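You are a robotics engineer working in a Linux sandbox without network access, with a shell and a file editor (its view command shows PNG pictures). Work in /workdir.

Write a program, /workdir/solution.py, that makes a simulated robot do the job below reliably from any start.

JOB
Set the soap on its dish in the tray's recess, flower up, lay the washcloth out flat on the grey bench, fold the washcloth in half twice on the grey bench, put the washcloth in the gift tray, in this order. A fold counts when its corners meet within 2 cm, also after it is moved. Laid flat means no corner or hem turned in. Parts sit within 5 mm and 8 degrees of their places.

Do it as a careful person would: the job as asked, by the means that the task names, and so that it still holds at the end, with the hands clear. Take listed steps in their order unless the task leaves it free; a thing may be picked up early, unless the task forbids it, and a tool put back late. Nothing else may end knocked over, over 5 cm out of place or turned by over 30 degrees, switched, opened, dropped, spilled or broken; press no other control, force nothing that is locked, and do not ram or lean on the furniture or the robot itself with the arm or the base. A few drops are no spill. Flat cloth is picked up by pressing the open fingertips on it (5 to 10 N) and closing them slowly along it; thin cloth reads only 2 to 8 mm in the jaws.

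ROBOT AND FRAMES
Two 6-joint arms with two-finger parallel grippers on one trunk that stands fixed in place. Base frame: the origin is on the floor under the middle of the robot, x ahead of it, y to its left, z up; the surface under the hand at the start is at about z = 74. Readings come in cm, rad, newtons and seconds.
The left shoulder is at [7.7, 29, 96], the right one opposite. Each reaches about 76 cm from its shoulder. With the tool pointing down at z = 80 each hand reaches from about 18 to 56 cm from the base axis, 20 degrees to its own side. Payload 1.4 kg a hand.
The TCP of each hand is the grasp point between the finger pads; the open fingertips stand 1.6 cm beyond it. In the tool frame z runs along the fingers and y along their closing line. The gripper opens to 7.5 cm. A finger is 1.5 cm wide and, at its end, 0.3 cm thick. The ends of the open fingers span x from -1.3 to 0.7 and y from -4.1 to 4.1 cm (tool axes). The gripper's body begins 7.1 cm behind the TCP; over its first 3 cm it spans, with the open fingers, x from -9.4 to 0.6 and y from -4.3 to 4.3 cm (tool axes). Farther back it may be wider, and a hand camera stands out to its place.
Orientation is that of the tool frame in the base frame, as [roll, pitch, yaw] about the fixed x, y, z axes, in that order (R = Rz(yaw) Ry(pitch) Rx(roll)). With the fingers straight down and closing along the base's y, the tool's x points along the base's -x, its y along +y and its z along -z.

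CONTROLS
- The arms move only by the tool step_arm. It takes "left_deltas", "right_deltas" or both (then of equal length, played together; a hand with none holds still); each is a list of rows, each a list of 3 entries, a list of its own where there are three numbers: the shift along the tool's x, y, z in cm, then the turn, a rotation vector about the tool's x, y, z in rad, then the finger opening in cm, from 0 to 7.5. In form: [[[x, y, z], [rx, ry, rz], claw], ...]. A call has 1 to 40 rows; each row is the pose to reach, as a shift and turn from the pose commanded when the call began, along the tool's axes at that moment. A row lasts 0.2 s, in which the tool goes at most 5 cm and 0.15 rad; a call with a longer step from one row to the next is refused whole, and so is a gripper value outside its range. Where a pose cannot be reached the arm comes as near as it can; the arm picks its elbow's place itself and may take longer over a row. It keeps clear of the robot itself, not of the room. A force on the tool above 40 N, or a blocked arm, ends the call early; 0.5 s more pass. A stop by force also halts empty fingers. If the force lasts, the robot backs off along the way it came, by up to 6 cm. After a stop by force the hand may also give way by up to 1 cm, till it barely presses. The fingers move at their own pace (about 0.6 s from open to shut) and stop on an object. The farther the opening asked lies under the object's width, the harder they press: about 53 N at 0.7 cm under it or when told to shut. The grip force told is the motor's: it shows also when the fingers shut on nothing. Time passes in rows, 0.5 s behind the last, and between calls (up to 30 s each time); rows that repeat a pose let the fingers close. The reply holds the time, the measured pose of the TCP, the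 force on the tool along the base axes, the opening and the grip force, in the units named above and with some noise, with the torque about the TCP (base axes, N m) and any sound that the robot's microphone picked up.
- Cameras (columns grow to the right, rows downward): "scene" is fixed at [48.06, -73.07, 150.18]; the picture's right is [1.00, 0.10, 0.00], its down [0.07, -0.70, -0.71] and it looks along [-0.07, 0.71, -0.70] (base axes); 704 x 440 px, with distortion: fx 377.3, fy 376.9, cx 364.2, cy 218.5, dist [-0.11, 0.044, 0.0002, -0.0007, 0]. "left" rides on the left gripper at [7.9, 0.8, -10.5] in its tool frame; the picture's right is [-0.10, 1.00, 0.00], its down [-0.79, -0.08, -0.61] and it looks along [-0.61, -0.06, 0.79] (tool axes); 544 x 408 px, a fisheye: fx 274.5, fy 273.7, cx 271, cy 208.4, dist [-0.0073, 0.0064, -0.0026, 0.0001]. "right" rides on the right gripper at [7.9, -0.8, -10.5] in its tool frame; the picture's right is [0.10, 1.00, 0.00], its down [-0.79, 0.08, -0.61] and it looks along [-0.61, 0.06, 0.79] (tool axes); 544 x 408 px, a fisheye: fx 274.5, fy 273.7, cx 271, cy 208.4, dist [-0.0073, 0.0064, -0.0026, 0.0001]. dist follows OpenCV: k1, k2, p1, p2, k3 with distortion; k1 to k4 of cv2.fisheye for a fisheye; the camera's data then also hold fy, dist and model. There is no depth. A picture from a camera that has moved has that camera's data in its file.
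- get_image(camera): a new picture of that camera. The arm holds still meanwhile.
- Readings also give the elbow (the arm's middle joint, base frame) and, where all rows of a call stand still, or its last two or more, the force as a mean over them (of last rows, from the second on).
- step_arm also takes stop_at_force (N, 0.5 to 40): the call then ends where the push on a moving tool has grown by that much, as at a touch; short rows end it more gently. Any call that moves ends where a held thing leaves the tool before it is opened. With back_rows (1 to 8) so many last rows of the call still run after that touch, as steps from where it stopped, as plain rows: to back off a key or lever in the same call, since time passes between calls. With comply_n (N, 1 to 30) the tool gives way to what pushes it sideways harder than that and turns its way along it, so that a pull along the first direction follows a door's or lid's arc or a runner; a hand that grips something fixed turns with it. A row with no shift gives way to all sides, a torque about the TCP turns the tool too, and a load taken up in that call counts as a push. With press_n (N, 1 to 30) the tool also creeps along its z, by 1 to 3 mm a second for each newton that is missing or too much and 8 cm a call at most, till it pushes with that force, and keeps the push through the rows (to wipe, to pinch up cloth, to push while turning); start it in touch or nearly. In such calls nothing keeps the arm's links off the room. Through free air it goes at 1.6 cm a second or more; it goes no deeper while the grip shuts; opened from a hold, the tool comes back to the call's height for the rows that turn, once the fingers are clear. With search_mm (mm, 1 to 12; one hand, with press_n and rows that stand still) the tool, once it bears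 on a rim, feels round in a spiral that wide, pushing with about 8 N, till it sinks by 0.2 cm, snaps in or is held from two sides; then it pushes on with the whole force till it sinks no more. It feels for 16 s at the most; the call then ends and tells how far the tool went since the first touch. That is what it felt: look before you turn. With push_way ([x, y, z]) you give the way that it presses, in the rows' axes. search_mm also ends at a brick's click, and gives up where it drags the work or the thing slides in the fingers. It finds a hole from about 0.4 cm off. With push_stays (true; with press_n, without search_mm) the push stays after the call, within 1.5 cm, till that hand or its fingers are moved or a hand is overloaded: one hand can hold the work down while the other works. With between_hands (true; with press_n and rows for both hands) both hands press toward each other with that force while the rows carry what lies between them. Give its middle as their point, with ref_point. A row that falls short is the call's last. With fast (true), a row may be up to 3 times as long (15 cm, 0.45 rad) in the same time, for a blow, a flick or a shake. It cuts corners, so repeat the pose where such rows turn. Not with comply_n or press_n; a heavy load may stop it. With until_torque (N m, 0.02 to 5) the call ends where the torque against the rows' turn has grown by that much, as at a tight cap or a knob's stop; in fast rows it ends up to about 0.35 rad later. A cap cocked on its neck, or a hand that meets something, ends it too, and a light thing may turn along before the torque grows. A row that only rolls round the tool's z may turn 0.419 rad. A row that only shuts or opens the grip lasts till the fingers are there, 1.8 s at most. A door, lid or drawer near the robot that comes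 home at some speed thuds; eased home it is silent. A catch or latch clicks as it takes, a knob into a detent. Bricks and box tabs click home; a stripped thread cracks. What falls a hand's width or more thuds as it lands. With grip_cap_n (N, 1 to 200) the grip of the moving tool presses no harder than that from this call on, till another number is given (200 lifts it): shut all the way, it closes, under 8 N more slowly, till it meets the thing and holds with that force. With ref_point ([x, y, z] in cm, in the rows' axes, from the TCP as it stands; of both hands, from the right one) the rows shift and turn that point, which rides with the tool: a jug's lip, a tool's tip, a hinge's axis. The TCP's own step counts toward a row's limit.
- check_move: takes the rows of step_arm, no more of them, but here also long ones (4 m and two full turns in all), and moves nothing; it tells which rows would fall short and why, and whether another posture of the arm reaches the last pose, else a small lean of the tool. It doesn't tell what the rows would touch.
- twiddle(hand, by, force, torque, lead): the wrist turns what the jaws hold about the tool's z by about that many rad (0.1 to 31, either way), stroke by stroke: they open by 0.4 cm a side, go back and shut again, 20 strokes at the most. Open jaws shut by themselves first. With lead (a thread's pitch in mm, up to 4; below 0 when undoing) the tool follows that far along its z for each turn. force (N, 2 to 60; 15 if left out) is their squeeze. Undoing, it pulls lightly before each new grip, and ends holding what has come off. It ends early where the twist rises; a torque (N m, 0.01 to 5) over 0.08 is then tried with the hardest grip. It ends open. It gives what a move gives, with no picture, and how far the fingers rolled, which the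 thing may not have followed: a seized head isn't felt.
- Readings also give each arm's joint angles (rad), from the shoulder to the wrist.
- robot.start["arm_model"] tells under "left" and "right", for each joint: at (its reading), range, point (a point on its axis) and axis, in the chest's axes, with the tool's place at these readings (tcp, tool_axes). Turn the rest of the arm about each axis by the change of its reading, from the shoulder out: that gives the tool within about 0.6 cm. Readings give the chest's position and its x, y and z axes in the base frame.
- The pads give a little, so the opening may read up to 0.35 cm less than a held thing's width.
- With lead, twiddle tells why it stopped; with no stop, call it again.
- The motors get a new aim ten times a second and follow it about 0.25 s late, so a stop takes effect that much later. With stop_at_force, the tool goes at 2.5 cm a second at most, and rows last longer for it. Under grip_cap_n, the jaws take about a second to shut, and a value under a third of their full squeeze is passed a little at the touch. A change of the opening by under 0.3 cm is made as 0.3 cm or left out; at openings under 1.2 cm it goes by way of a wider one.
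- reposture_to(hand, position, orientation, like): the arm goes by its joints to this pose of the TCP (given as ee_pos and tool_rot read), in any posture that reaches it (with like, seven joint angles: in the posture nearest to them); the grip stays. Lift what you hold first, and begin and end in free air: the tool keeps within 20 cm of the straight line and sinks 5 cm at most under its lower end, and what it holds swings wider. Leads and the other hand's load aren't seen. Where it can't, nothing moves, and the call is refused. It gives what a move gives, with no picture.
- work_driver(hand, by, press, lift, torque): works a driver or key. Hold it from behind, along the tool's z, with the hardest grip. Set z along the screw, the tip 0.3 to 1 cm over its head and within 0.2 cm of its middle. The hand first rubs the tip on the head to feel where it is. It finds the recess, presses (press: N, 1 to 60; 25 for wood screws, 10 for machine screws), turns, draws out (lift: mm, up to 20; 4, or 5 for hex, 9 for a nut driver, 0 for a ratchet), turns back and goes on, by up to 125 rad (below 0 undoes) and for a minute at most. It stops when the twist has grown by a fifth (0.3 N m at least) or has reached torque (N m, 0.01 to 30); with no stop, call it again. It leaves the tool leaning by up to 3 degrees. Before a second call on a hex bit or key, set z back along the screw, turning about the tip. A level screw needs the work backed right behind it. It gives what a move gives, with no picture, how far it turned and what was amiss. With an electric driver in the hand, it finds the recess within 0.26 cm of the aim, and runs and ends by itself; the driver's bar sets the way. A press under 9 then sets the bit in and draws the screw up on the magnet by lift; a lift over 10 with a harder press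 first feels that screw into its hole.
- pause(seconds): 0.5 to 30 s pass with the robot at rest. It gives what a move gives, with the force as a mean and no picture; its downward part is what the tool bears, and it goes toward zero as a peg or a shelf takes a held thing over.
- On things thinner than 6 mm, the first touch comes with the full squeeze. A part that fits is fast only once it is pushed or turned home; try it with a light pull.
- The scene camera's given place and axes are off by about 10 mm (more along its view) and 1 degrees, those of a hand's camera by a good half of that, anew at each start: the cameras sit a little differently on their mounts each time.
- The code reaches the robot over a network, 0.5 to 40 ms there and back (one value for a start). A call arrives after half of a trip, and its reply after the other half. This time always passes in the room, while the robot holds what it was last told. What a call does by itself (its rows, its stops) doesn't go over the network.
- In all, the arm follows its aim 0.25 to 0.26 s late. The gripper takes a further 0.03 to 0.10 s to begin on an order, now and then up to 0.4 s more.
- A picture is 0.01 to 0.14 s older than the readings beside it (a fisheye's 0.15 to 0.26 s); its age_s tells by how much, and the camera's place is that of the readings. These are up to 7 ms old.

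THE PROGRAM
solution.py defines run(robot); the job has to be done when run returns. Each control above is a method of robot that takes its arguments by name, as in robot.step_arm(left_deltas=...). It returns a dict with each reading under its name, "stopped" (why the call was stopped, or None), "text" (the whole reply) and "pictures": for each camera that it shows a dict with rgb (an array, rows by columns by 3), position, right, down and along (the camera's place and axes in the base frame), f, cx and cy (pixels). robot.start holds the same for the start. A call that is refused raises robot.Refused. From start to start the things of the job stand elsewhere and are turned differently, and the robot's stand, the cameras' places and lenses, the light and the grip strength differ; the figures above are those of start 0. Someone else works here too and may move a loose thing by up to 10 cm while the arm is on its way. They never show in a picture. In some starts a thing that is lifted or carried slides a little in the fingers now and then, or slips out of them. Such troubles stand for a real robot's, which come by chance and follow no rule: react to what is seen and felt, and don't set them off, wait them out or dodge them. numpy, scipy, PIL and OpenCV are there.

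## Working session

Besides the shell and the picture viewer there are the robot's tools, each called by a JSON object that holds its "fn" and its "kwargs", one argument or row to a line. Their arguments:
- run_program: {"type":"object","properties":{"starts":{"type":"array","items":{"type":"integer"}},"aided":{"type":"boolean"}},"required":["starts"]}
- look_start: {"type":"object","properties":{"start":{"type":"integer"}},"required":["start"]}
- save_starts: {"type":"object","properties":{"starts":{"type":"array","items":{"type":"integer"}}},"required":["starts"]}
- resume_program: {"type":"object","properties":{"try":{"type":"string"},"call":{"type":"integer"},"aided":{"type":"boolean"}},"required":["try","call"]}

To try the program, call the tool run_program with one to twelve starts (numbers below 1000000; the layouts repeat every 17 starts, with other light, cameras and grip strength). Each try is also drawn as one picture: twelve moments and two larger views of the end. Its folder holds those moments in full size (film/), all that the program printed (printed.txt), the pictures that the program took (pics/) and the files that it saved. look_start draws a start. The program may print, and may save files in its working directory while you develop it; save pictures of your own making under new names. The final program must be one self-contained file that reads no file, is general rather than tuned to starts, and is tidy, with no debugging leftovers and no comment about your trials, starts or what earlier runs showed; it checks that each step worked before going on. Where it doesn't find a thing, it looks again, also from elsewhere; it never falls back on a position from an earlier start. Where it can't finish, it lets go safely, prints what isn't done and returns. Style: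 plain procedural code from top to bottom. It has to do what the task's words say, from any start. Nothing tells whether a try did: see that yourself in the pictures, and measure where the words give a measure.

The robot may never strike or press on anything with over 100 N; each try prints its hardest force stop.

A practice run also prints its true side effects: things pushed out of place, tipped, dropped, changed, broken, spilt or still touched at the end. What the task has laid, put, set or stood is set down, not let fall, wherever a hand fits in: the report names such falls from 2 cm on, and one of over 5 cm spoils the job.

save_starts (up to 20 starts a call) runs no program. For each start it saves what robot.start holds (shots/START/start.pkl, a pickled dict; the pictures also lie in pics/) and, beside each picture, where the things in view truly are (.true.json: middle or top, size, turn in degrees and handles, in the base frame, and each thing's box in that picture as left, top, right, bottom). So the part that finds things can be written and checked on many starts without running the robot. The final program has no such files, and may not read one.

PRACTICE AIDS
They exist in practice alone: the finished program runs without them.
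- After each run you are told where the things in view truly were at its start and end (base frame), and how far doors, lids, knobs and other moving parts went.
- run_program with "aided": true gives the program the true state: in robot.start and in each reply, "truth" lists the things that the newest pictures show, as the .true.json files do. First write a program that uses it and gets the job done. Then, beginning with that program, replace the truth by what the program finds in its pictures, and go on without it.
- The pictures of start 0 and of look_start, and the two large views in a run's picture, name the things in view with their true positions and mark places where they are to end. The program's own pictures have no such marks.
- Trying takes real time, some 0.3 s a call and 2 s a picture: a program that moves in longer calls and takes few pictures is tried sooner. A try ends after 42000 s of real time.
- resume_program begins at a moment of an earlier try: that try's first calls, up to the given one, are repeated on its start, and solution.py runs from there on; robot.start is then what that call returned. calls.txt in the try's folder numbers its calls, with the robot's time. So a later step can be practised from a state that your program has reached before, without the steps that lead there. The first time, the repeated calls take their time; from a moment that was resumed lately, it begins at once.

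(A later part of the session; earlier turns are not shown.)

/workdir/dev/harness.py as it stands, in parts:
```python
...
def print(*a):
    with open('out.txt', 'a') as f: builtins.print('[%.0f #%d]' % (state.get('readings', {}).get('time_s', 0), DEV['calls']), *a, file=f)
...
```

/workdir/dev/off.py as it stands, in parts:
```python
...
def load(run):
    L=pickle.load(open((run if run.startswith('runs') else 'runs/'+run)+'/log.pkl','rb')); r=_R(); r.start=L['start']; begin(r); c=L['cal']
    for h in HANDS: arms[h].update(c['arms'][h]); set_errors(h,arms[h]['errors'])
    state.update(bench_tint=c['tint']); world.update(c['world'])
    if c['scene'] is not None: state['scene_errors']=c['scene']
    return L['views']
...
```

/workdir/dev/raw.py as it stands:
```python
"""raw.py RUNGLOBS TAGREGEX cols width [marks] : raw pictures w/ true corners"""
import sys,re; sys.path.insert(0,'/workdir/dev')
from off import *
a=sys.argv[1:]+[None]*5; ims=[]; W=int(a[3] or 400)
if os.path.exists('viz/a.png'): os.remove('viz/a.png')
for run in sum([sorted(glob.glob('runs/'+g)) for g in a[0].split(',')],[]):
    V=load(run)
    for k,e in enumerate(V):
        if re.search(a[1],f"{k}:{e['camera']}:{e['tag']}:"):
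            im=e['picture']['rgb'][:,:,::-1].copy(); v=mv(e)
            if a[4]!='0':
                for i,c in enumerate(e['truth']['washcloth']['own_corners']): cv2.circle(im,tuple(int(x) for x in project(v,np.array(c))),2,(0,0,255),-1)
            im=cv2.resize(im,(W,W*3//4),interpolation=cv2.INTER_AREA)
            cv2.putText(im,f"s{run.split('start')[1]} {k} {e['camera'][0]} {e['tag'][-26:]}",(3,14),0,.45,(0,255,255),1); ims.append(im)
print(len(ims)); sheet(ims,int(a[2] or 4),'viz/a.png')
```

```bash
cd /workdir; cp -r src dev/src_024; for s in 0 2 3 4 6 7 8 9 10 11 13 14; do echo "== $s"; grep -E 'FOLDED|INTRAY|starting|mishap|STOPPED|ODD|TRUE dish|TRUE soap|laid in|WAY [03]|draw' runs/024_start$s/out.txt | cut -c1-170; done
```

```text
== 0
[16 #14] STOPPED  stopped in row 9 (left hand): the held thing left the tool; the commanded pose is now the measured one {}
[100 #69] TRUE dish True [0.18, -0.04] 76.8 tilt 0
[168 #121] TRUE soap True [-0.03, 0.04] 78.7 tilt 0
[518 #315] FOLDED [[-0.3, 0.3, 0.6], [-0.7, 0.5, 1.2], [-0.4, 1.6, 2.0]] spread 1.68
[552 #332] WAY 0 gap 1.22 pitch 29.0 [[-0.2, 0.1, 0.6], [-0.6, -0.0, 1.1], [0.1, 0.7, 1.8]] A [6.6, 6.8, -7.4]
[559 #338] WAY 3 gap 1.2 pitch 28.0 [[-0.4, 0.1, 0.7], [-0.7, -0.0, 1.3], [0.1, 0.9, 1.8]] A [6.8, 8.9, -3.5]
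[569 #346] laid in with sides [16.4 15.1 16.8 14.9], straying 1.0 cm, blunt by 1.2 cm
[569 #346] INTRAY [[-0.3, 0.1, 0.6], [-0.6, 0.2, 1.2], [0.3, 1.3, 2.1]] spread 1.39 ok True at [6.6 8. ] top 78.3
== 2
[77 #51] TRUE dish True [0.25, 0.25] 76.8 tilt 0
[116 #83] TRUE soap True [0.15, 0.16] 78.7 tilt 0
[379 #227] FOLDED [[0.1, -0.2, 0.7], [-0.6, -0.4, 1.3], [-1.0, 1.0, 2.1]] spread 1.63
[410 #243] WAY 0 gap 1.26 pitch 4.0 [[0.1, -0.3, 0.6], [-0.4, -0.9, 1.1], [-0.7, 0.2, 1.8]] A [7.3, 4.9, -7.6]
[416 #249] WAY 3 gap 1.26 pitch 4.0 [[0.1, -0.1, 0.6], [-0.4, -0.8, 1.2], [-0.6, 0.5, 2.0]] A [6.9, 8.1, -4.8]
[426 #257] laid in with sides [14.7 14.1 16.  15.5], straying 0.7 cm, blunt by 1.0 cm
[426 #257] INTRAY [[0.1, -0.1, 0.7], [-0.6, -0.6, 1.2], [-1.1, 0.9, 2.2]] spread 1.58 ok True at [6.8 7.1] top 78.7
== 3
[76 #51] TRUE dish True [0.06, 0.14] 76.8 tilt 0
[138 #104] TRUE soap True [0.16, 0.17] 78.7 tilt 0
[394 #246] FOLDED [[-0.4, -0.4, 0.6], [-0.6, -0.7, 1.1], [-0.7, 0.4, 1.9]] spread 1.1
[426 #263] WAY 0 gap 1.15 pitch 10.0 [[-0.4, -0.4, 0.4], [-0.7, -1.0, 1.0], [-0.5, -0.4, 1.7]] A [6.9, 5.9, -7.8]
[433 #269] WAY 3 gap 1.15 pitch 10.0 [[-0.3, 0.5, 0.6], [-0.3, -0.1, 1.2], [-0.3, 0.6, 1.9]] A [7.1, 9.0, -4.8]
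[442 #277] laid in with sides [15.4 14.2 16.1 14.8], straying 0.7 cm, blunt by 1.1 cm
[442 #277] INTRAY [[-0.3, 0.5, 0.6], [-0.4, 0.0, 1.2], [-0.3, 1.0, 2.0]] spread 1.08 ok True at [6.9 7.6] top 78.7
== 4
[76 #50] TRUE dish True [0.09, 0.17] 76.8 tilt 0
[140 #99] TRUE soap True [0.17, 0.29] 78.7 tilt 0
[405 #244] FOLDED [[-0.4, -0.2, 0.6], [-0.5, -0.2, 1.1], [-0.7, 1.0, 2.1]] spread 1.24
[438 #261] WAY 0 gap 1.17 pitch 17.0 [[-0.5, -0.2, 0.5], [-0.3, -0.4, 1.1], [-0.2, 0.0, 1.7]] A [5.8, 5.9, -7.5]
[445 #267] WAY 3 gap 1.13 pitch 17.0 [[-0.5, 0.1, 0.6], [-0.4, -0.2, 1.1], [-0.2, 0.3, 2.1]] A [6.4, 9.0, -4.4]
[455 #275] laid in with sides [15.2 14.4 16.2 14.5], straying 0.7 cm, blunt by 1.1 cm
[455 #275] INTRAY [[-0.5, 0.2, 0.6], [-0.4, -0.1, 1.2], [-0.4, 0.7, 2.2]] spread 0.85 ok True at [5.2 7.7] top 78.7
== 6
[53 #33] TRUE dish True [0.24, -0.09] 76.8 tilt 0
[98 #67] TRUE soap True [0.17, 0.12] 78.7 tilt 0
[364 #209] FOLDED [[0.1, -0.4, 0.6], [0.4, -0.2, 1.2], [0.3, 0.8, 2.1]] spread 1.2
[396 #225] WAY 0 gap 1.29 pitch 28.0 [[0.2, -0.4, 0.5], [0.4, -0.3, 1.1], [0.4, 0.2, 1.8]] A [6.5, 6.1, -7.2]
[404 #231] WAY 3 gap 1.29 pitch 28.0 [[-0.1, -0.3, 0.6], [0.6, 0.1, 1.1], [0.9, 0.5, 2.0]] A [6.4, 8.6, -4.7]
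[413 #239] laid in with sides [17.4 13.4 17.1 14.7], straying 0.8 cm, blunt by 1.0 cm
[413 #239] INTRAY [[-0.1, -0.3, 0.6], [0.7, 0.1, 1.2], [0.9, 1.1, 2.2]] spread 1.7 ok True at [7.2 7.5] top 78.3
== 7
[77 #49] TRUE dish True [0.08, 0.13] 76.8 tilt 0
[141 #98] TRUE soap True [0.1, -0.07] 78.7 tilt 0
[402 #240] FOLDED [[-0.4, -0.6, 0.6], [0.5, -0.2, 1.1], [0.1, 0.9, 2.0]] spread 1.58
[437 #258] WAY 0 gap 1.14 pitch 8.0 [[-0.5, -0.5, 0.4], [0.5, -0.7, 0.9], [0.4, -0.1, 1.5]] A [6.0, 5.7, -7.6]
[442 #264] WAY 3 gap 1.12 pitch 8.0 [[-0.4, -0.3, 0.5], [0.6, -0.3, 1.0], [0.4, 0.2, 1.9]] A [5.8, 8.7, -4.4]
[451 #272] laid in with sides [16.  14.  16.1 15. ], straying 0.7 cm, blunt by 0.9 cm
[451 #272] INTRAY [[-0.4, -0.3, 0.5], [0.5, -0.2, 1.1], [0.2, 0.7, 2.0]] spread 1.12 ok True at [5.8 7.6] top 78.5
== 8
[24 #13] . draw_nearer dish None
[53 #29] . draw_nearer dish None
[74 #44] STOPPED set_into_tray stopped in row 5 (right hand): the held thing left the tool; the commanded pose is now the measured one {}
[131 #78] TRUE dish True [0.23, -0.22] 76.8 tilt 0
[195 #127] TRUE soap True [0.14, -0.19] 78.7 tilt 0
[458 #270] FOLDED [[-0.3, -0.5, 0.6], [0.3, -0.3, 1.2], [0.1, 0.6, 2.1]] spread 1.17
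[490 #287] WAY 0 gap 1.12 pitch 22.0 [[0.0, -0.6, 0.5], [0.6, -0.3, 1.0], [0.3, -0.1, 1.8]] A [6.7, 6.0, -7.5]
[497 #293] WAY 3 gap 1.12 pitch 22.0 [[-0.3, -0.0, 0.6], [0.2, -0.1, 1.2], [0.4, 0.4, 2.1]] A [7.2, 8.3, -4.7]
[506 #301] laid in with sides [17.2 14.2 16.4 15.2], straying 0.8 cm, blunt by 1.3 cm
[506 #301] INTRAY [[-0.3, -0.0, 0.6], [0.1, -0.1, 1.2], [0.4, 1.0, 2.2]] spread 1.22 ok True at [7.6 7.4] top 78.4
== 9
[16 #13] STOPPED  stopped in row 6 (left hand): the held thing left the tool; the commanded pose is now the measured one {}
[101 #71] TRUE dish True [0.25, -0.08] 76.8 tilt 0
[167 #123] TRUE soap True [0.15, 0.02] 78.7 tilt 0
[426 #265] FOLDED [[-0.4, -0.5, 0.6], [-0.1, -0.3, 1.1], [0.1, 1.0, 2.0]] spread 1.58
[459 #282] WAY 0 gap 1.35 pitch 0.0 [[-0.4, -0.7, 0.3], [-0.0, -0.7, 0.8], [0.3, -0.2, 1.8]] A [7.0, 6.0, -7.7]
[465 #288] WAY 3 gap 1.35 pitch 0.0 [[-0.4, -0.4, 0.6], [-0.1, -0.7, 1.3], [0.3, 0.1, 2.1]] A [7.1, 8.2, -4.8]
[475 #296] laid in with sides [15.8 14.7 15.5 15.5], straying 0.7 cm, blunt by 1.1 cm
[475 #296] INTRAY [[-0.4, -0.4, 0.5], [-0.2, -0.5, 1.1], [0.2, 0.8, 2.0]] spread 1.36 ok True at [7.5 7.2] top 78.6
== 10
[84 #55] TRUE dish True [0.24, 0.25] 76.8 tilt 0
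[126 #86] TRUE soap True [0.14, 0.24] 78.7 tilt 0
[394 #229] FOLDED [[0.0, -0.3, 0.7], [-0.1, -0.0, 1.3], [-0.0, 1.2, 2.1]] spread 1.5
[428 #246] WAY 0 gap 1.25 pitch 0.0 [[-0.0, -0.3, 0.6], [0.1, -0.2, 1.1], [0.4, 0.6, 1.8]] A [6.6, 6.4, -7.6]
[433 #252] WAY 3 gap 1.23 pitch -1.0 [[-0.5, -0.1, 0.7], [-0.3, -0.1, 1.5], [-0.2, 0.8, 2.2]] A [7.2, 8.9, -4.7]
[443 #260] laid in with sides [15.5 14.1 15.5 15. ], straying 0.5 cm, blunt by 0.8 cm
[443 #260] INTRAY [[-0.4, 0.0, 0.7], [-0.3, 0.1, 1.3], [-0.3, 1.3, 2.2]] spread 1.36 ok True at [7.1 7.6] top 78.5
== 11
[71 #49] TRUE dish True [0.29, 0.13] 76.8 tilt 0
[138 #99] TRUE soap True [0.19, 0.14] 78.7 tilt 0
[398 #241] FOLDED [[-0.7, -0.6, 0.5], [0.1, -0.3, 1.1], [-0.5, 0.2, 2.0]] spread 0.92
[432 #258] WAY 0 gap 1.26 pitch 0.0 [[-0.4, -0.8, 0.3], [0.4, -0.6, 0.9], [-0.2, -0.6, 1.6]] A [7.7, 5.2, -7.7]
[438 #264] WAY 3 gap 1.26 pitch 0.0 [[-0.6, -0.2, 0.6], [0.3, 0.0, 1.1], [-0.1, -0.0, 1.9]] A [7.6, 8.0, -4.9]
[448 #272] laid in with sides [16.1 15.2 15.9 14.2], straying 0.8 cm, blunt by 1.2 cm
[448 #272] INTRAY [[-0.6, -0.1, 0.6], [0.4, 0.2, 1.1], [-0.1, 0.8, 1.9]] spread 1.02 ok True at [8.2 6.9] top 78.6
== 13
[74 #53] TRUE dish True [0.21, 0.16] 76.8 tilt 0
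[118 #86] TRUE soap True [0.08, -0.13] 78.7 tilt 0
[424 #253] FOLDED [[-0.0, -0.4, 0.6], [-0.0, -0.1, 1.2], [0.1, 1.1, 1.9]] spread 1.5
[455 #270] WAY 0 gap 1.17 pitch 4.0 [[0.0, -0.4, 0.5], [0.2, -0.4, 1.1], [0.5, 0.4, 1.6]] A [6.2, 5.7, -7.9]
[462 #276] WAY 3 gap 1.17 pitch 4.0 [[-0.4, -0.1, 0.6], [-0.1, -0.1, 1.1], [0.2, 0.9, 1.8]] A [6.8, 8.3, -5.1]
[471 #284] laid in with sides [15.9 14.2 15.6 14.9], straying 0.8 cm, blunt by 1.1 cm
[471 #284] INTRAY [[-0.5, -0.1, 0.6], [-0.2, -0.0, 1.2], [-0.0, 1.2, 1.9]] spread 1.34 ok True at [6.8 7.2] top 78.5
== 14
[23 #14] . draw_nearer dish None
[74 #52] STOPPED set_into_tray stopped in row 5 (right hand): the held thing left the tool; the commanded pose is now the measured one {}
[129 #86] TRUE dish True [0.28, 0.2] 76.8 tilt 0
[168 #115] TRUE soap True [0.18, 0.22] 78.7 tilt 0
[430 #259] FOLDED [[0.0, -0.5, 0.7], [-0.3, -0.3, 1.3], [-0.4, 0.7, 2.0]] spread 1.26
[462 #276] WAY 0 gap 1.28 pitch 6.0 [[0.3, -0.6, 0.5], [0.0, -0.9, 1.0], [-0.1, -0.4, 1.7]] A [7.1, 5.0, -7.6]
[469 #282] WAY 3 gap 1.28 pitch 6.0 [[0.1, -0.3, 0.6], [0.1, -0.7, 1.1], [0.1, 0.0, 1.9]] A [7.2, 7.6, -5.0]
[478 #290] laid in with sides [15.6 14.1 15.9 15.7], straying 0.6 cm, blunt by 1.0 cm
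[478 #290] INTRAY [[0.1, -0.4, 0.6], [-0.1, -0.6, 1.2], [-0.2, 0.5, 2.0]] spread 1.1 ok True at [7.7 7. ] top 78.5
```

```bash
cd /workdir; for s in 0 2 3 4 6 7 8 9 10 11 13 14; do echo "== $s"; grep -E -B1 'folded once' runs/024_start$s/out.txt | cut -c1-200; done; python3 dev/raw.py '024_*' 'check_in_tray' 4 480 0 | tail -1
```

```text
== 0
[457 #284] TRUE cloth [[55.9, 12.5, 74.3], [55.6, 12.2, 75.2], [53.1, -16.2, 75.2], [52.8, -17.2, 74.3]] open 0.52 top 76.2 gaps [ 1.   1.4 28.5 28.9 29.5 29.9]
[457 #284] folded once with sides [15.  30.5 14.6 30.2], straying 0.4 cm, blunt by 0.7 cm
== 2
[318 #195] TRUE cloth [[52.1, 12.6, 74.3], [52.2, 12.8, 75.5], [51.8, -16.4, 75.3], [51.1, -17.1, 74.3]] open 0.51 top 76.3 gaps [ 1.2  1.4 29.  29.2 29.7 29.9]
[318 #195] folded once with sides [15.4 30.7 14.9 30.4], straying 0.7 cm, blunt by 0.9 cm
== 3
[336 #216] TRUE cloth [[52.7, 13.4, 74.3], [52.3, 13.9, 75.2], [51.1, -15.3, 75.1], [50.5, -16.0, 74.3]] open 0.52 top 76.3 gaps [ 1.1  1.2 28.8 29.2 29.5 30. ]
[336 #216] folded once with sides [14.9 30.2 15.  30.3], straying 0.6 cm, blunt by 0.8 cm
== 4
[342 #212] TRUE cloth [[51.7, 25.3, 74.3], [51.3, 25.6, 75.4], [51.7, -3.4, 75.6], [51.1, -4.4, 74.3]] open 0.51 top 76.3 gaps [ 1.2  1.7 28.7 29.  29.7 30. ]
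[342 #212] folded once with sides [14.9 30.3 14.8 30.5], straying 0.7 cm, blunt by 1.0 cm
== 6
[305 #180] TRUE cloth [[54.1, 4.6, 74.3], [54.2, 4.8, 74.9], [52.7, -24.1, 75.4], [52.1, -25.2, 74.3]] open 0.51 top 76.3 gaps [ 0.6  1.7 28.8 28.9 29.9 30.1]
[305 #180] folded once with sides [14.6 30.1 14.8 30.6], straying 0.7 cm, blunt by 1.0 cm
== 7
[342 #210] TRUE cloth [[50.3, 24.4, 74.3], [50.0, 25.0, 75.2], [52.7, -4.2, 75.4], [51.9, -5.3, 74.3]] open 0.51 top 76.3 gaps [ 1.1  1.7 28.7 29.3 29.7 30.4]
[342 #210] folded once with sides [14.8 30.2 14.9 30.7], straying 0.6 cm, blunt by 0.9 cm
== 8
[400 #240] TRUE cloth [[51.7, 4.9, 74.3], [51.4, 5.5, 75.1], [51.9, -23.6, 75.4], [51.5, -24.7, 74.3]] open 0.5 top 76.2 gaps [ 1.   1.6 28.5 29.1 29.6 30.2]
[400 #240] folded once with sides [14.9 30.  14.7 30.7], straying 0.6 cm, blunt by 1.0 cm
== 9
[370 #236] TRUE cloth [[51.0, 10.7, 74.3], [50.5, 11.2, 75.2], [51.0, -18.3, 75.4], [50.6, -19.2, 74.3]] open 0.52 top 76.3 gaps [ 1.1  1.5 29.  29.5 29.9 30.4]
[370 #236] folded once with sides [14.6 29.9 14.7 30.8], straying 0.6 cm, blunt by 0.8 cm
== 10
[334 #198] TRUE cloth [[51.1, 17.8, 74.3], [51.1, 18.0, 75.2], [51.9, -11.2, 75.1], [51.4, -12.1, 74.3]] open 0.52 top 76.3 gaps [ 0.9  1.3 29.  29.2 29.9 30.1]
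[334 #198] folded once with sides [15.1 30.5 14.7 30.7], straying 0.6 cm, blunt by 0.9 cm
== 11
[341 #211] TRUE cloth [[51.8, 4.2, 74.3], [51.3, 4.7, 74.8], [52.1, -24.1, 75.2], [51.1, -25.7, 74.3]] open 0.51 top 76.3 gaps [ 0.9  2.1 28.3 28.8 29.9 30.4]
[341 #211] folded once with sides [14.5 29.9 15.  30.9], straying 1.1 cm, blunt by 1.6 cm
== 13
[366 #223] TRUE cloth [[50.9, 11.1, 74.3], [50.9, 11.5, 75.5], [51.3, -17.7, 75.4], [50.7, -18.7, 74.3]] open 0.52 top 76.3 gaps [ 1.3  1.6 28.8 29.2 29.8 30.2]
[366 #223] folded once with sides [14.9 30.  14.9 30.7], straying 0.7 cm, blunt by 1.0 cm
== 14
[372 #229] TRUE cloth [[50.9, 9.7, 74.3], [51.0, 10.2, 75.2], [51.7, -19.0, 75.3], [51.1, -20.0, 74.3]] open 0.51 top 76.3 gaps [ 1.   1.5 28.7 29.2 29.7 30.2]
[372 #229] folded once with sides [15.1 30.5 14.9 30.5], straying 0.7 cm, blunt by 0.9 cm
12
```

View /workdir/viz/a.png

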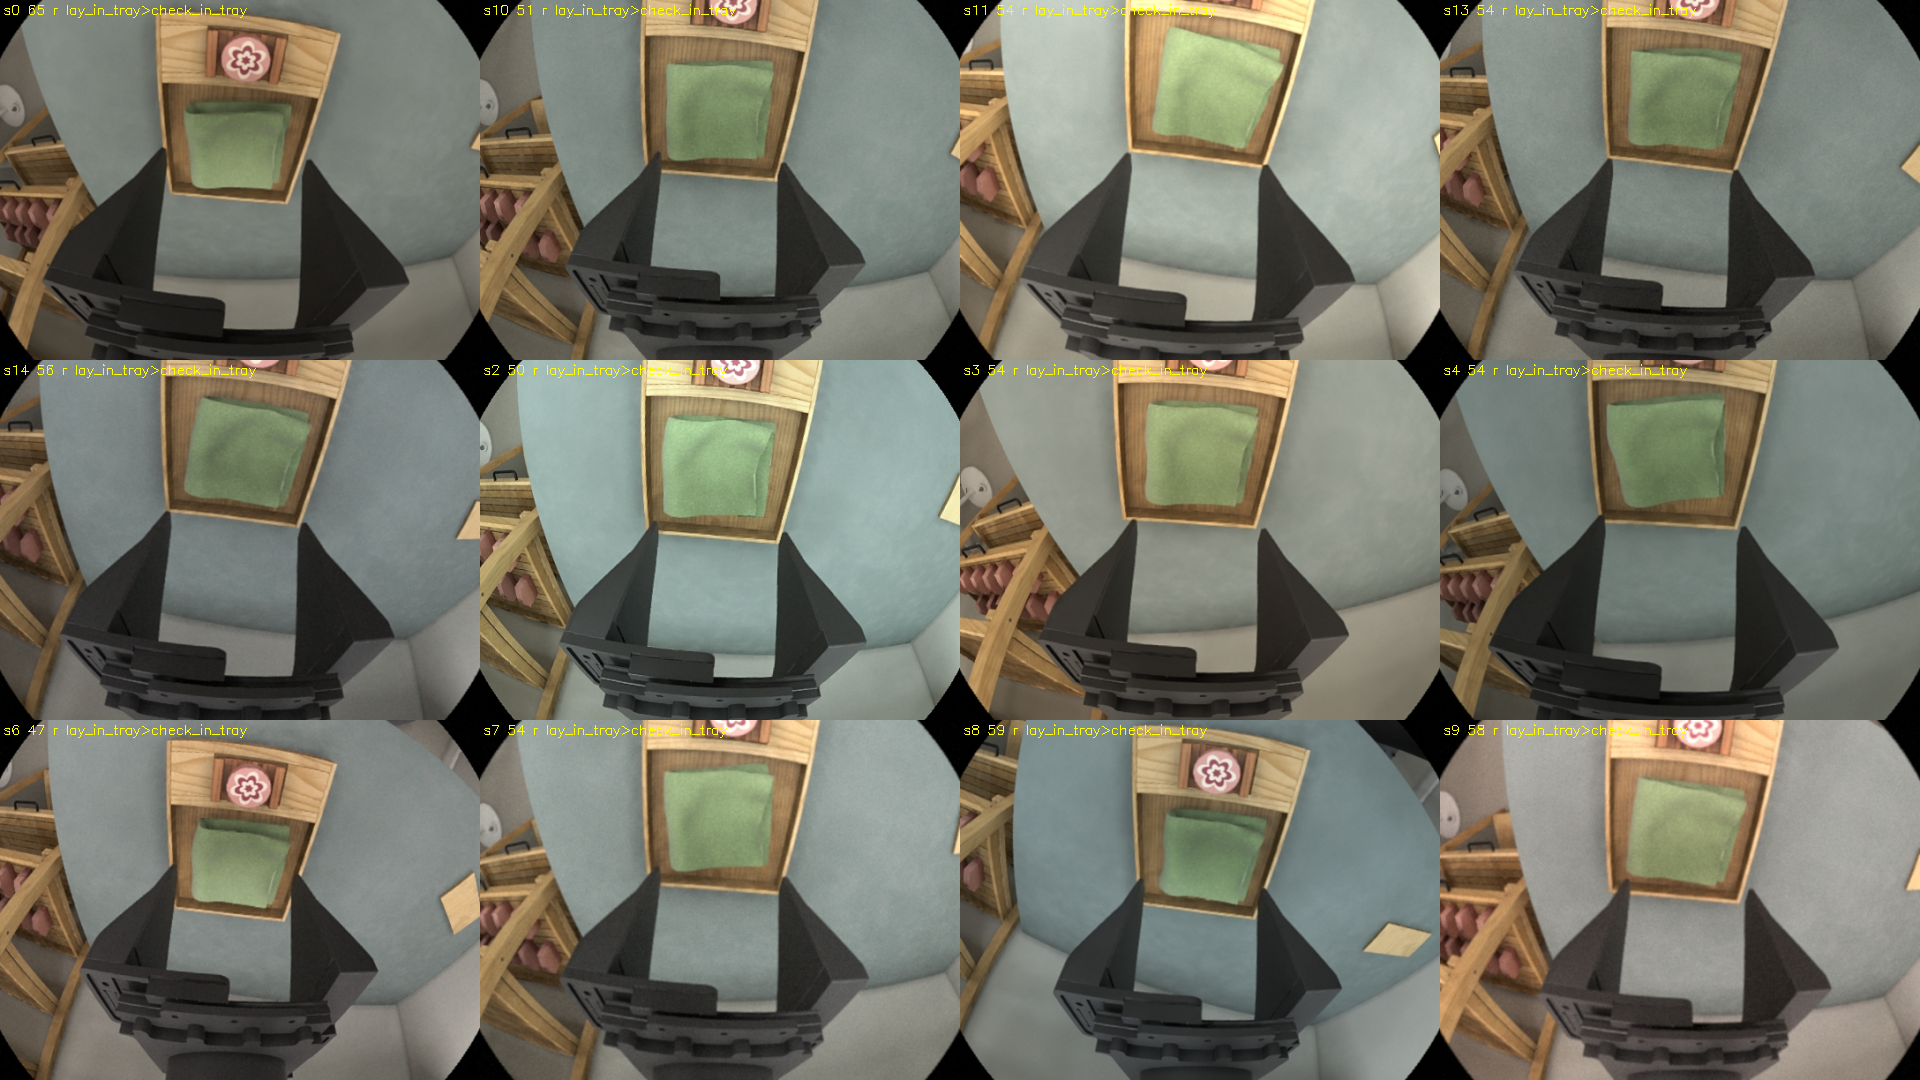

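```bash
cd /workdir; python3 - <<'E'
import pickle,numpy as np,glob
for f in sorted(glob.glob('runs/01[0-7]_*/log.pkl')+glob.glob('runs/02[24]_*/log.pkl')):
    try: L=pickle.load(open(f,'rb'))
    except Exception as e: continue
    last={}; out=[]
    for v in L['views']:
        for n,t in v.get('truth',{}).items():
            if 'centre' not in t: continue
            c=np.array(t['centre'])
            if n in last:
                d=np.linalg.norm((c-last[n][0])[:2])
                if d>1.5 and (n in('wooden gift tray','dish board') or not any(k in last[n][1]+v['who'] for k in ('set_','pick','draw','lay','fold','uncover'))) and v['call']-last[n][2]<8 : out.append((n,round(d,1),last[n][1],v['who'],v['call']))
                if d>1.5 and 'pick_up' in v['who'] and 'pick' not in last[n][1] and v['call']-last[n][2]<8: out.append(('P',n,round(d,1),v['call']))
            last[n]=(c,v['who'],v['call'])
    if out: print(f,out)
E
cat src/30_cam.py src/40_cal.py
```

```text
runs/010_start14/log.pkl [('soap dish', np.float64(6.0), '', 'find_thing', 76), ('soap dish', np.float64(7.4), '', 'find_thing', 84)]
runs/010_start7/log.pkl [('wooden gift tray', np.float64(2.2), 'set_down>check_in_hand', 'find_thing', 95)]
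runs/010_start8/log.pkl [('soap dish', np.float64(7.5), '', 'find_thing', 69), ('P', 'round soap', np.float64(9.8), 105)]
runs/015_start2/log.pkl [('P', 'soap dish', np.float64(9.3), 7), ('soap dish', np.float64(2.0), '', 'find_thing', 16)]
runs/015_start4/log.pkl [('P', 'soap dish', np.float64(6.1), 7)]
runs/015_start7/log.pkl [('P', 'round soap', np.float64(5.9), 107)]
runs/015_start8/log.pkl [('soap dish', np.float64(7.4), '', 'find_thing', 10)]
runs/015_start9/log.pkl [('P', 'soap dish', np.float64(3.0), 7)]
runs/016_start0/log.pkl [('P', 'soap dish', np.float64(7.4), 7)]
runs/016_start11/log.pkl [('P', 'round soap', np.float64(9.1), 54)]
runs/016_start4/log.pkl [('P', 'soap dish', np.float64(5.7), 7), ('washcloth', np.float64(5.9), '', '', 264)]
runs/016_start5/log.pkl [('P', 'soap dish', np.float64(3.7), 8), ('washcloth', np.float64(12.2), 'take_edge', '', 237), ('washcloth', np.float64(10.4), '', '', 241)]
runs/016_start6/log.pkl [('washcloth', np.float64(8.8), 'take_edge', '', 227), ('washcloth', np.float64(10.2), '', '', 231), ('washcloth', np.float64(7.4), '', '', 492)]
runs/016_start8/log.pkl [('soap dish', np.float64(8.4), '', 'find_thing', 10), ('washcloth', np.float64(10.5), 'take_edge', '', 243), ('washcloth', np.float64(10.3), '', '', 247)]
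runs/017_start10/log.pkl [('soap dish', np.float64(8.1), '', 'find_thing', 45)]
runs/017_start14/log.pkl [('soap dish', np.float64(5.2), '', 'find_thing', 34), ('soap dish', np.float64(7.4), '', 'find_thing', 42)]
runs/017_start3/log.pkl [('P', 'round soap', np.float64(6.7), 57)]
runs/017_start8/log.pkl [('soap dish', np.float64(7.0), '', 'find_thing', 11), ('soap dish', np.float64(7.8), '', 'find_thing', 19), ('soap dish', np.float64(8.5), '', 'find_thing', 27), ('soap dish', np.float64(7.0), '', 'find_thing', 35)]
runs/022_start14/log.pkl [('soap dish', np.float64(4.0), '', 'find_thing', 27), ('soap dish', np.float64(1.7), '', 'find_thing', 39)]
runs/022_start4/log.pkl [('P', 'round soap', np.float64(7.3), 76)]
runs/022_start5/log.pkl [('P', 'soap dish', np.float64(9.6), 8)]
runs/022_start8/log.pkl [('soap dish', np.float64(8.8), '', 'find_thing', 10)]
runs/024_start10/log.pkl [('P', 'soap dish', np.float64(6.9), 27)]
runs/024_start6/log.pkl [('P', 'round soap', np.float64(5.6), 40)]
runs/024_start9/log.pkl [('P', 'soap dish', np.float64(3.1), 21)]

# ---------------------------------------------------------------- pictures

def to_pixels(lens, points):
    """Pixels of points given in the camera's own axes."""
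    k = lens["dist"]
    if lens["model"] == "fisheye":
        radius = np.hypot(points[..., 0], points[..., 1]) + 1e-9
        angle = np.arctan2(radius, points[..., 2])
        square = angle ** 2
        scale = angle * (1 + square * (k[0] + square * (k[1] + square * (k[2] + square * k[3])))) / radius
        x, y = points[..., 0] * scale, points[..., 1] * scale
    else:
        depth = np.maximum(points[..., 2], 1e-3)
        a, b = np.clip(points[..., 0] / depth, -2, 2), np.clip(points[..., 1] / depth, -2, 2)
        square = a * a + b * b
        scale = 1 + square * (k[0] + square * (k[1] + square * k[4]))
        x = a * scale + 2 * k[2] * a * b + k[3] * (square + 2 * a * a)
        y = b * scale + k[2] * (square + 2 * b * b) + 2 * k[3] * a * b
    return np.stack([lens["f"] * x + lens["cx"], lens["fy"] * y + lens["cy"]], -1)


def project(view, points):
    return to_pixels(view, (np.asarray(points) - view["eye"]) @ view["frame"])


def sight_lines(view, pixels):
    """The directions, in the base frame, that pixels look along."""
    pixels = np.asarray(pixels, np.float64)
    matrix = np.array([[view["f"], 0, view["cx"]], [0, view["fy"], view["cy"]], [0, 0, 1]])
    undistort = cv2.fisheye.undistortPoints if view["model"] == "fisheye" else cv2.undistortPoints
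    flat = undistort(pixels.reshape(-1, 1, 2), matrix, np.array(view["dist"], np.float64)).reshape(-1, 2)
    return (unit(np.c_[flat, np.ones(len(flat))]) @ view["frame"].T).reshape(pixels.shape[:-1] + (3,))


def on_level(view, pixels, z):
    lines = sight_lines(view, pixels)
    return view["eye"] + lines * ((z - view["eye"][2]) / np.minimum(lines[..., 2:], -1e-3))


def sample(image, pixels):
    return map_coordinates(image, [pixels[..., 1], pixels[..., 0]], order=1, mode="nearest")


def in_picture(view, pixels, border=3):
    height, width = view["gray"].shape
    return ((pixels[..., 0] > border) & (pixels[..., 0] < width - 1 - border)
            & (pixels[..., 1] > border) & (pixels[..., 1] < height - 1 - border))


def camera_errors(camera):
    return state.get("scene_errors", np.zeros(6)) if camera == "scene" else arms[camera]["errors"]


def camera_place(view, errors):
    """A camera's true place and axes, given the errors of its mount and of the arm that carries it."""
    eye, frame = view["mount"]
    eye, frame = eye + errors[-6:-3], spin(errors[-3:]) @ frame
    if view["camera"] == "scene":
        return eye, frame
    place, axes = true_kinematics(view["camera"], view["joints"], errors)
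    return place + axes @ eye, axes @ frame


def make_view(camera, picture):
    """A picture with its camera's true place and its colours as tints against the bench's."""
    view = {key: picture[key] for key in ("f", "fy", "cx", "cy", "dist", "model")}
    eye = np.array(picture["position"])
    frame = spin(spin_of(np.array([picture["right"], picture["down"], picture["along"]]).T))
    view.update(camera=camera, mount=(eye, frame))
    if camera != "scene":
        place, axes = read_tool(camera)
        mount = arms[camera].setdefault("mount", ((eye - place) @ axes, axes.T @ frame))
        view.update(mount=mount, joints=read_joints(camera), opening=opening_of(camera))
    view["eye"], view["frame"] = camera_place(view, camera_errors(camera))
    rgb = picture["rgb"].astype(np.float32)
    smooth = np.log(cv2.GaussianBlur(rgb, (0, 0), 0.8) + 5)
    tint = smooth[..., :2] - smooth[..., 1:]
    gray = rgb.mean(2)
    if camera not in state["bench_tint"]:
        state["bench_tint"][camera] = bench_tint(tint, gray)
    bench = state["bench_tint"][camera]
    red, yellow = tint[..., 0] - bench[0], tint[..., 1] - bench[1]
    view.update(rgb=rgb * np.exp([-bench[0], 0, bench[1]]).astype(np.float32), gray=gray, red=red, yellow=yellow)
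    view["wood"] = (red > 0.12) & (yellow > 0.16) & (gray > 25)
    view["cloth"] = ramp(yellow, 0.07, 0.22) * (red < 0.08) * (gray > 20) * (rgb[..., 0] < 248)
    rosy = ramp(red - 0.7 * yellow, 0.08, 0.16) * (gray > 20)
    view["dish"] = np.minimum(rosy, ramp(yellow, 0.11, 0.22))
    view["soap"] = np.min([rosy, ramp(yellow, 0.24, 0.12), ramp(red, 0.13, 0.22)], 0)
    view["bench"] = (np.abs(red) < 0.055) & (np.abs(yellow) < 0.09) & (gray > 30)
    level = cv2.GaussianBlur(gray, (0, 0), 1.0)
    dark = (level < 68) & (yellow < 0.14) & (red < 0.25) & ((cv2.GaussianBlur(red, (0, 0), 1.5) > 0.04) | (level < 30))
    thin = np.ones((2, 2) if camera == "scene" else (5, 5), np.uint8)
    view["dark"] = cv2.dilate(cv2.morphologyEx(dark.astype(np.uint8), cv2.MORPH_OPEN, thin), np.ones((5, 5), np.uint8))
    view["glare"] = (rgb[..., 0] > 243) * ramp(yellow, 0.2, 0.1) * ramp(red, -0.03, 0.03)
    return view


def bench_tint(tint, gray):
    """The bench is the greenest of the large grey areas."""
    grey = tint[(gray > 70) & (gray < 235) & (np.abs(tint[..., 1] - 0.04) < 0.12) & (np.abs(tint[..., 0] + 0.05) < 0.2)]
    greenest = grey[grey[:, 0] < np.percentile(grey[:, 0], 10) + 0.04]
    return np.median(greenest, 0)


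def look(camera):
    if camera != "scene":
        come_to_rest(camera)
    return make_view(camera, state["robot"].get_image(camera=camera)["pictures"][camera])


def top_view(view, layer, grid, z):
    """A layer of a picture as it lies on a level; where the picture does not reach it is NaN."""
    pixels = project(view, np.dstack([grid, np.full(grid.shape[:2], z)])).astype(np.float32)
    return cv2.remap(np.asarray(layer, np.float32), pixels[..., 0], pixels[..., 1], cv2.INTER_LINEAR,
                     borderValue=(np.nan,) * 3)


def make_grid(low, high, cell):
    return np.dstack(np.meshgrid(np.arange(low[0], high[0], cell), np.arange(low[1], high[1], cell), indexing="ij"))


# ---------------------------------------------------------------- boxes and their outlines

def placed(place, points):
    """Points of a thing that stands at [x, y, z of its foot, yaw], in the base frame."""
    return np.asarray(points) @ yawed(place[3]).T + place[:3]


def box_outline(size, eye, step):
    """Points on a box's outline as seen from an eye (in the box's axes), with the edges' directions."""
    half, middle = size / 2, UP * size[2] / 2
    eye = eye - middle
    points, directions = [], []
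    for a in range(3):
        b, c = (a + 1) % 3, (a + 2) % 3
        for sign_b, sign_c in ((1, 1), (1, -1), (-1, 1), (-1, -1)):
            if (sign_b * eye[b] > half[b]) != (sign_c * eye[c] > half[c]):
                edge = np.zeros((max(int((size[a] - 0.6) / step), 1), 3))
                edge[:, a] = np.linspace(-1, 1, len(edge) + 2)[1:-1] * (half[a] - 0.2)
                edge[:, b], edge[:, c] = sign_b * half[b], sign_c * half[c]
                points.append(edge + middle)
                directions.append(np.tile(np.eye(3)[a], (len(edge), 1)))
    return np.vstack(points), np.vstack(directions)


def outline_in(view, place, size, step=0.8):
    """A box's outline points, their pixels and the outward normals there."""
    points, directions = box_outline(size, (view["eye"] - place[:3]) @ yawed(place[3]), step)
    pixels = project(view, placed(place, points))
    along = unit(project(view, placed(place, points + 0.05 * directions)) - pixels)
    normals = np.c_[along[:, 1], -along[:, 0]]
    inward = project(view, placed(place, points + 0.02 * (UP * size[2] / 2 - points))) - pixels
    return points, pixels, normals * -np.sign((inward * normals).sum(1, keepdims=True))


def steepest_fall(layer, pixels, normals, reach, allowed=None):
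    """Along each normal, the pixel where a layer falls most steeply, and by how much a pixel."""
    steps = np.arange(-reach - 2, reach + 2.01, 0.5)
    probes = pixels[:, None] + steps[None, :, None] * normals[:, None]
    fall = -2 * gaussian_filter1d(sample(layer, probes), 2, axis=1, order=1)
    merit = fall * (1 - 0.3 * np.abs(steps) / (reach + 2))
    if allowed is not None:
        merit = merit * allowed(probes, normals[:, None])
    rows, best = np.arange(len(pixels)), merit.argmax(1).clip(1, len(steps) - 2)
    before, peak, after = (fall[rows, best + i] for i in (-1, 0, 1))
    shift = np.clip(0.5 * (before - after) / np.minimum(before - 2 * peak + after, -1e-6), -1, 1)
    return probes[rows, best] + 0.5 * shift[:, None] * normals, merit[rows, best]


def wood_edges(view, place, size, reach):
    """The outline points of a wooden box that are seen, with their normals and the pixels found."""
    points, pixels, normals = outline_in(view, place, size)
    wood = view["wood"].astype(np.float32)
    found, merit = steepest_fall(
        view["rgb"][..., 0] - view["rgb"][..., 2], pixels, normals, reach,
        lambda probes, out: (sample(wood, probes + 4 * out) < 0.5) & (sample(wood, probes - 2 * out) > 0.5))
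    good = (merit > 4) & in_picture(view, pixels) & in_picture(view, found) & (sample(view["dark"], found) == 0)
    return points[good], normals[good], found[good]


def find_box(views, size, avoid=None):
    """Searches the bench for a wooden box: wood inside its rim and none outside. Gives its place and score."""
    cell, band = 0.5, 1.5
    grid = make_grid((5, -75), (90, 70), cell)
    wood = sum(np.nan_to_num(top_view(view, view["wood"], grid, BENCH_Z + 0.7 * size[2]), nan=0.3) for view in views)
    wood = wood / len(views) * (length(np.abs(grid) - [6, 20]) < 75)
    if avoid is not None:
        wood[(np.abs((grid - avoid[:2]) @ yawed(avoid[3])[:2, :2]) < TRAY_SIZE[:2] / 2 + 4).all(2)] = 0
    patch = make_grid((-23, -23), (23 + cell / 2,) * 2, cell)
    best = (None, -np.inf)
    for yaw in range(-90, 90, 3):
        beyond = (np.abs(patch @ yawed(yaw)[:2, :2]) - size[:2] / 2).max(2)
        inside, outside = beyond < -0.5, (beyond > 0.8) & (beyond < 0.8 + 2 * band)
        kernel = (inside / inside.sum() - outside / outside.sum()).astype(np.float32)
        scores = cv2.filter2D(wood, -1, kernel, borderType=cv2.BORDER_CONSTANT)
        at = np.unravel_index(scores.argmax(), scores.shape)
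        if scores[at] > best[1]:
            best = np.r_[grid[at], BENCH_Z, yaw], scores[at]
    return best


def refine_box(views, place, size, reaches=(12, 6, 3)):
    """Fits a wooden box's place on the bench to its outline. Gives the place and the share of it that fits."""
    def misses(change, edges):
        trial = place + np.insert(change, 2, 0)
        return np.concatenate([((project(view, placed(trial, points)) - found) * normals).sum(1)
                               for view, (points, normals, found) in zip(views, edges)] + [0.01 * change])

    for reach in reaches:
        edges = [wood_edges(view, place, size, reach) for view in views]
        fit = least_squares(misses, np.zeros(3), args=(edges,), loss="cauchy", f_scale=max(0.7, reach / 5))
        place = place + np.insert(fit.x, 2, 0)
    whole = sum(len(outline_in(view, place, size)[0]) for view in views)
    return place, np.sum(np.abs(fit.fun[:-3]) < 1.5) / whole


# ---------------------------------------------------------------- calibration

# Expected errors of an arm: six joint offsets, four sags, its shift and tilt, its camera's shift and turn.
ERROR_MEAN = np.r_[np.zeros(6), 0.002, -0.003, 0.011, 0.008, np.zeros(4), -0.015, np.zeros(6)]
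ERROR_SPREAD = np.r_[0.007, 0.018, 0.018, 0.07, 0.03, 0.06, 0.003, 0.006, 0.012, 0.01,
                     [0.6] * 3, 0.006, 0.012, [0.6] * 3, [0.007] * 3]
SCENE_SPREAD = np.r_[[1.2] * 3, [0.015] * 3]

# Views of a wooden box: yaw against the arm's heading, pitch, roll and the camera's distance.
SURVEY = ((0, 5, 0, 33), (75, 5, 12, 27), (30, 20, -12, 28), (0, -5, 0, 23), (-30, 20, 12, 25), (-75, 5, -12, 27))


def viewing_pose(hand, target, yaw, pitch, roll, distance):
    """A pose from which the hand's camera has a target in the part of its picture clear of the fingers."""
    axes = tool_axes(outward(hand, target) + yaw, pitch, roll)
    eye = target[:3] - distance * axes @ [-0.28, 0, 0.96]
    tip = eye - axes @ ([7.9, 0, -10.5] - FINGERTIP)
    tip = np.clip(tip, [24, -46, 84], [70, max(30.0, target[1]), 108])
    return np.r_[tip, outward(hand, tip) + yaw, pitch, roll, arms[hand]["aim"][6]]


def rough_wrist_offsets(hand, views, boxes):
    """The offsets of the wrist's joints that best bring the boxes' outlines onto the wood's."""
    blurred = [cv2.GaussianBlur(view["wood"].astype(np.float32), (0, 0), 4) for view in views]
    outlines = [[(placed(place, points), normals) for place, size in boxes
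                 for points, _, normals in [outline_in(view, place, size, 1.5)]] for view in views]

    def score(errors):
        total = 0.0
        for view, wood, outline in zip(views, blurred, outlines):
            eye, frame = camera_place(view, errors)
            for points, normals in outline:
                pixels = to_pixels(view, (points - eye) @ frame)
                contrast = sample(wood, pixels - 7 * normals) - sample(wood, pixels + 7 * normals)
                total += contrast @ in_picture(view, pixels)
        return total

    errors = arms[hand]["errors"].copy()
    for joint in (3, 4, 5, 3, 4, 5):
        trials = [np.r_[errors[:joint], offset, errors[joint + 1:]] for offset in np.arange(-0.16, 0.161, 0.01)]
        errors = max(trials, key=score)
    return errors


def adjust(views, boxes):
    """Fits the errors of arms and cameras, and the boxes' places, to the outlines in all the views."""
    spans = {"left": slice(0, 21), "right": slice(21, 42), "scene": slice(42, 48)}
    mean = np.r_[ERROR_MEAN, ERROR_MEAN, np.zeros(6 + 3 * len(boxes))]
    spread = np.r_[ERROR_SPREAD, ERROR_SPREAD, SCENE_SPREAD, [3.0, 3.0, 5.0] * len(boxes)]
    values = np.r_[arms["left"]["errors"], arms["right"]["errors"], camera_errors("scene"), mean[48:]]

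    def box_places(values):
        return [place + np.insert(values[48 + 3 * i:51 + 3 * i], 2, 0) for i, (place, _) in enumerate(boxes)]

    def view_misses(view, edges, values):
        eye, frame = camera_place(view, values[spans[view["camera"]]])
        return np.concatenate([((to_pixels(view, (placed(place, points) - eye) @ frame) - found) * normals).sum(1)
                               for place, (points, normals, found) in zip(box_places(values), edges)])

    for reach in (20, 14, 10, 6, 4, 3, 3, 3):
        normal, gradient, fitting = np.diag(spread ** -2), (values - mean) / spread ** 2, []
        for view in views:
            view["eye"], view["frame"] = camera_place(view, values[spans[view["camera"]]])
            edges = [wood_edges(view, place, size, reach) for place, (_, size) in zip(box_places(values), boxes)]
            misses = view_misses(view, edges, values)
            slopes = np.zeros((len(misses), len(values)))
            for i in np.r_[np.arange(48)[spans[view["camera"]]], 48:len(values)]:
                slopes[:, i] = (view_misses(view, edges, values + 1e-4 * np.eye(len(values))[i]) - misses) / 1e-4
            weights = 0.25 / (1 + (misses / (reach / 3)) ** 2) / max(1.0, reach / 4)
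            normal += slopes.T @ (weights[:, None] * slopes)
            gradient += slopes.T @ (weights * misses)
            fitting.append(np.sum(np.abs(misses) < 1.5) / max(len(misses), 20))
        values = values - np.linalg.solve(normal, gradient)
    for hand in HANDS:
        set_errors(hand, values[spans[hand]])
    state["scene_errors"] = values[spans["scene"]]
    for view in views:
        view["eye"], view["frame"] = camera_place(view, camera_errors(view["camera"]))
    return box_places(values), np.array(fitting)


def find_fingertips(hand, views):
    """Measures the point between the fingertips in the tool's axes, from views with the fingers open."""
    stack = np.percentile([view["gray"] / np.median(view["gray"][:150]) for view in views], 70, axis=0)
    eye, frame = views[0]["mount"]
    errors = arms[hand]["errors"]
    camera = dict(views[0], eye=eye + errors[-6:-3], frame=spin(errors[-3:]) @ frame)
    tips = []
    for side in (-1, 1):
        left, top = (project(camera, FINGERTIP + [0, side * FINGERTIP_SPAN / 2, 0]) - [35, 35]).astype(int)
        patch = cv2.resize(stack[top:top + 75, left:left + 70].astype(np.float32), None, fx=4, fy=4,
                           interpolation=cv2.INTER_CUBIC)
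        level = (np.percentile(patch, 2) + np.median(patch)) / 2
        _, labels, stats, _ = cv2.connectedComponentsWithStats((patch < level).astype(np.uint8))
        rows, columns = np.nonzero(labels == 1 + stats[1:, cv2.CC_STAT_AREA].argmax())
        end = rows < rows.min() + 12
        tips.append((np.array([columns[end].mean(), rows.min() + 1.0]) + 0.5) / 4 - 0.5 + [left, top])
    first, second = sight_lines(camera, tips)
    far_first, far_second = np.linalg.lstsq(np.c_[-first, second], [0, FINGERTIP_SPAN, 0], rcond=None)[0]
    return camera["eye"] + (far_first * first + far_second * second) / 2


def survey_boxes():
    """Finds the tray and the board roughly: from the fixed camera, and failing that from the hands."""
    views = [look("scene")]
    for attempt in range(3):
        tray, tray_score = find_box(views, TRAY_SIZE)
        board, board_score = find_box(views, BOARD_SIZE, avoid=tray)
        if min(tray_score, board_score) > 0.5:
            break
        move_both({hand: np.r_[28 + 6 * attempt, 24 * SIDE[hand], 106, 0, 15, 0, OPEN] for hand in HANDS})
        views = [look(hand) for hand in HANDS]
    if tray_score < 0.35:
        raise GiveUp("the tray was not found")
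    boxes = [(tray, TRAY_SIZE)] + [(board, BOARD_SIZE)] * int(board_score > 0.35)
    return [(refine_box(views, place, size)[0], size) for place, size in boxes]


def calibrate():
    """Learns how arms and cameras err by looking at the tray and the board from many postures."""
    move_both({hand: opened(rest_pose(hand), OPEN) for hand in HANDS})
    for _ in range(3):
        boxes = survey_boxes()
        views = [look("scene")]
        middle = (boxes[0][0] + boxes[-1][0]) / 2
        for hand in HANDS:
            own = max((place for place, _ in boxes), key=lambda place: place[1] * SIDE[hand])
            poses = [viewing_pose(hand, own, *angles) for angles in SURVEY]
            poses += [np.r_[middle[0] + ahead, middle[1] + aside * SIDE[hand], z, yaw * SIDE[hand], pitch, 0, OPEN]
                      for ahead, aside, z, yaw, pitch in ((-2, 8, 86, -10, 10), (-6, -4, 92, -50, 15), (-10, 6, 103, -15, 12))]
            own_views = []
            for pose in poses:
                if needed_lean(hand, pose) is not None and not move(hand, pose):
                    own_views.append(look(hand))
            park(hand)
            set_errors(hand, rough_wrist_offsets(hand, own_views, boxes))
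            views += own_views
        places, fitting = adjust(views, boxes)
        if np.mean(fitting > 0.6) > 0.75:
            break
    else:
        raise GiveUp("the cameras' views of the tray do not agree")
    world.update(tray=np.r_[places[0][:3], wrap(places[0][3], 180)], board=places[1] if len(places) > 1 else None)
    world["front"] = find_front_edge(views[0])
    for hand in HANDS:
        arms[hand]["tip"] = find_fingertips(hand, [view for view in views if view["camera"] == hand])
        arms[hand]["aim"] = true_pose(hand)
```

```bash
cd /workdir; cat dev/v1.py; grep -h 'folded twice' runs/024_start*/out.txt; python3 dev/raw.py '024_*' 'fold2_p1' 4 480 0 | tail -1
```

```text
"""v1.py RUNGLOB PREFIX : crops round the corner stack in p0..p3"""
import sys,re; sys.path.insert(0,'/workdir/dev')
from off import *
ims=[]; W=230
for run in sum([sorted(glob.glob('runs/'+g)) for g in sys.argv[1].split(',')],[]):
    V=load(run)
    for pre in sys.argv[2].split(','):
      for i in range(4):
        es=[e for e in V if e['tag']==f'{pre}_p{i}'][:1]
        if not es: ims.append(np.zeros((W,W,3),np.uint8)); continue
        e=es[0]; v=mv(e); C=np.array(e['truth']['washcloth']['own_corners']); C=C[np.argsort(C[:,2])]
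        p=project(v,C); c=p.mean(0); h=60; M=np.array([[W/2/h,0,W/2-c[0]*W/2/h],[0,W/2/h,W/2-c[1]*W/2/h]])
        im=cv2.warpAffine(e['picture']['rgb'][:,:,::-1].copy(),M,(W,W),flags=cv2.INTER_CUBIC)
        for q,col in zip(p,((0,0,255),(0,255,255),(255,0,0),(255,0,255))): cv2.circle(im,tuple(int(x) for x in M@np.r_[q,1]),2,col,-1)
        cv2.putText(im,f"{run.split('start')[1]} {pre[0]}{i}",(3,14),0,.45,(0,255,255),1); ims.append(im)
print(len(ims)); sheet(ims,8,'viz/a.png')
[518 #315] folded twice with sides [15.3 15.3 16.2 15.3], straying 0.6 cm, blunt by 0.8 cm
[394 #229] folded twice with sides [15.7 14.3 15.9 15.4], straying 0.6 cm, blunt by 0.8 cm
[398 #241] folded twice with sides [15.2 14.6 16.3 15.4], straying 0.5 cm, blunt by 0.7 cm
[424 #253] folded twice with sides [15.6 14.  16.  15.5], straying 0.6 cm, blunt by 0.9 cm
[430 #259] folded twice with sides [15.2 14.  15.7 15.7], straying 0.8 cm, blunt by 0.8 cm
[379 #227] folded twice with sides [15.2 14.3 16.  15.6], straying 0.6 cm, blunt by 0.8 cm
[394 #246] folded twice with sides [15.2 13.5 15.8 15.8], straying 0.7 cm, blunt by 0.9 cm
[405 #244] folded twice with sides [15.1 14.  15.7 15.6], straying 0.6 cm, blunt by 0.9 cm
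[364 #209] folded twice with sides [15.9 13.8 15.9 15.4], straying 0.8 cm, blunt by 0.8 cm
[402 #240] folded twice with sides [15.9 13.7 16.1 15.5], straying 0.8 cm, blunt by 0.9 cm
[458 #270] folded twice with sides [15.9 13.9 16.1 15.6], straying 0.7 cm, blunt by 0.8 cm
[426 #265] folded twice with sides [15.7 14.7 15.7 15.5], straying 0.6 cm, blunt by 0.8 cm
12
```

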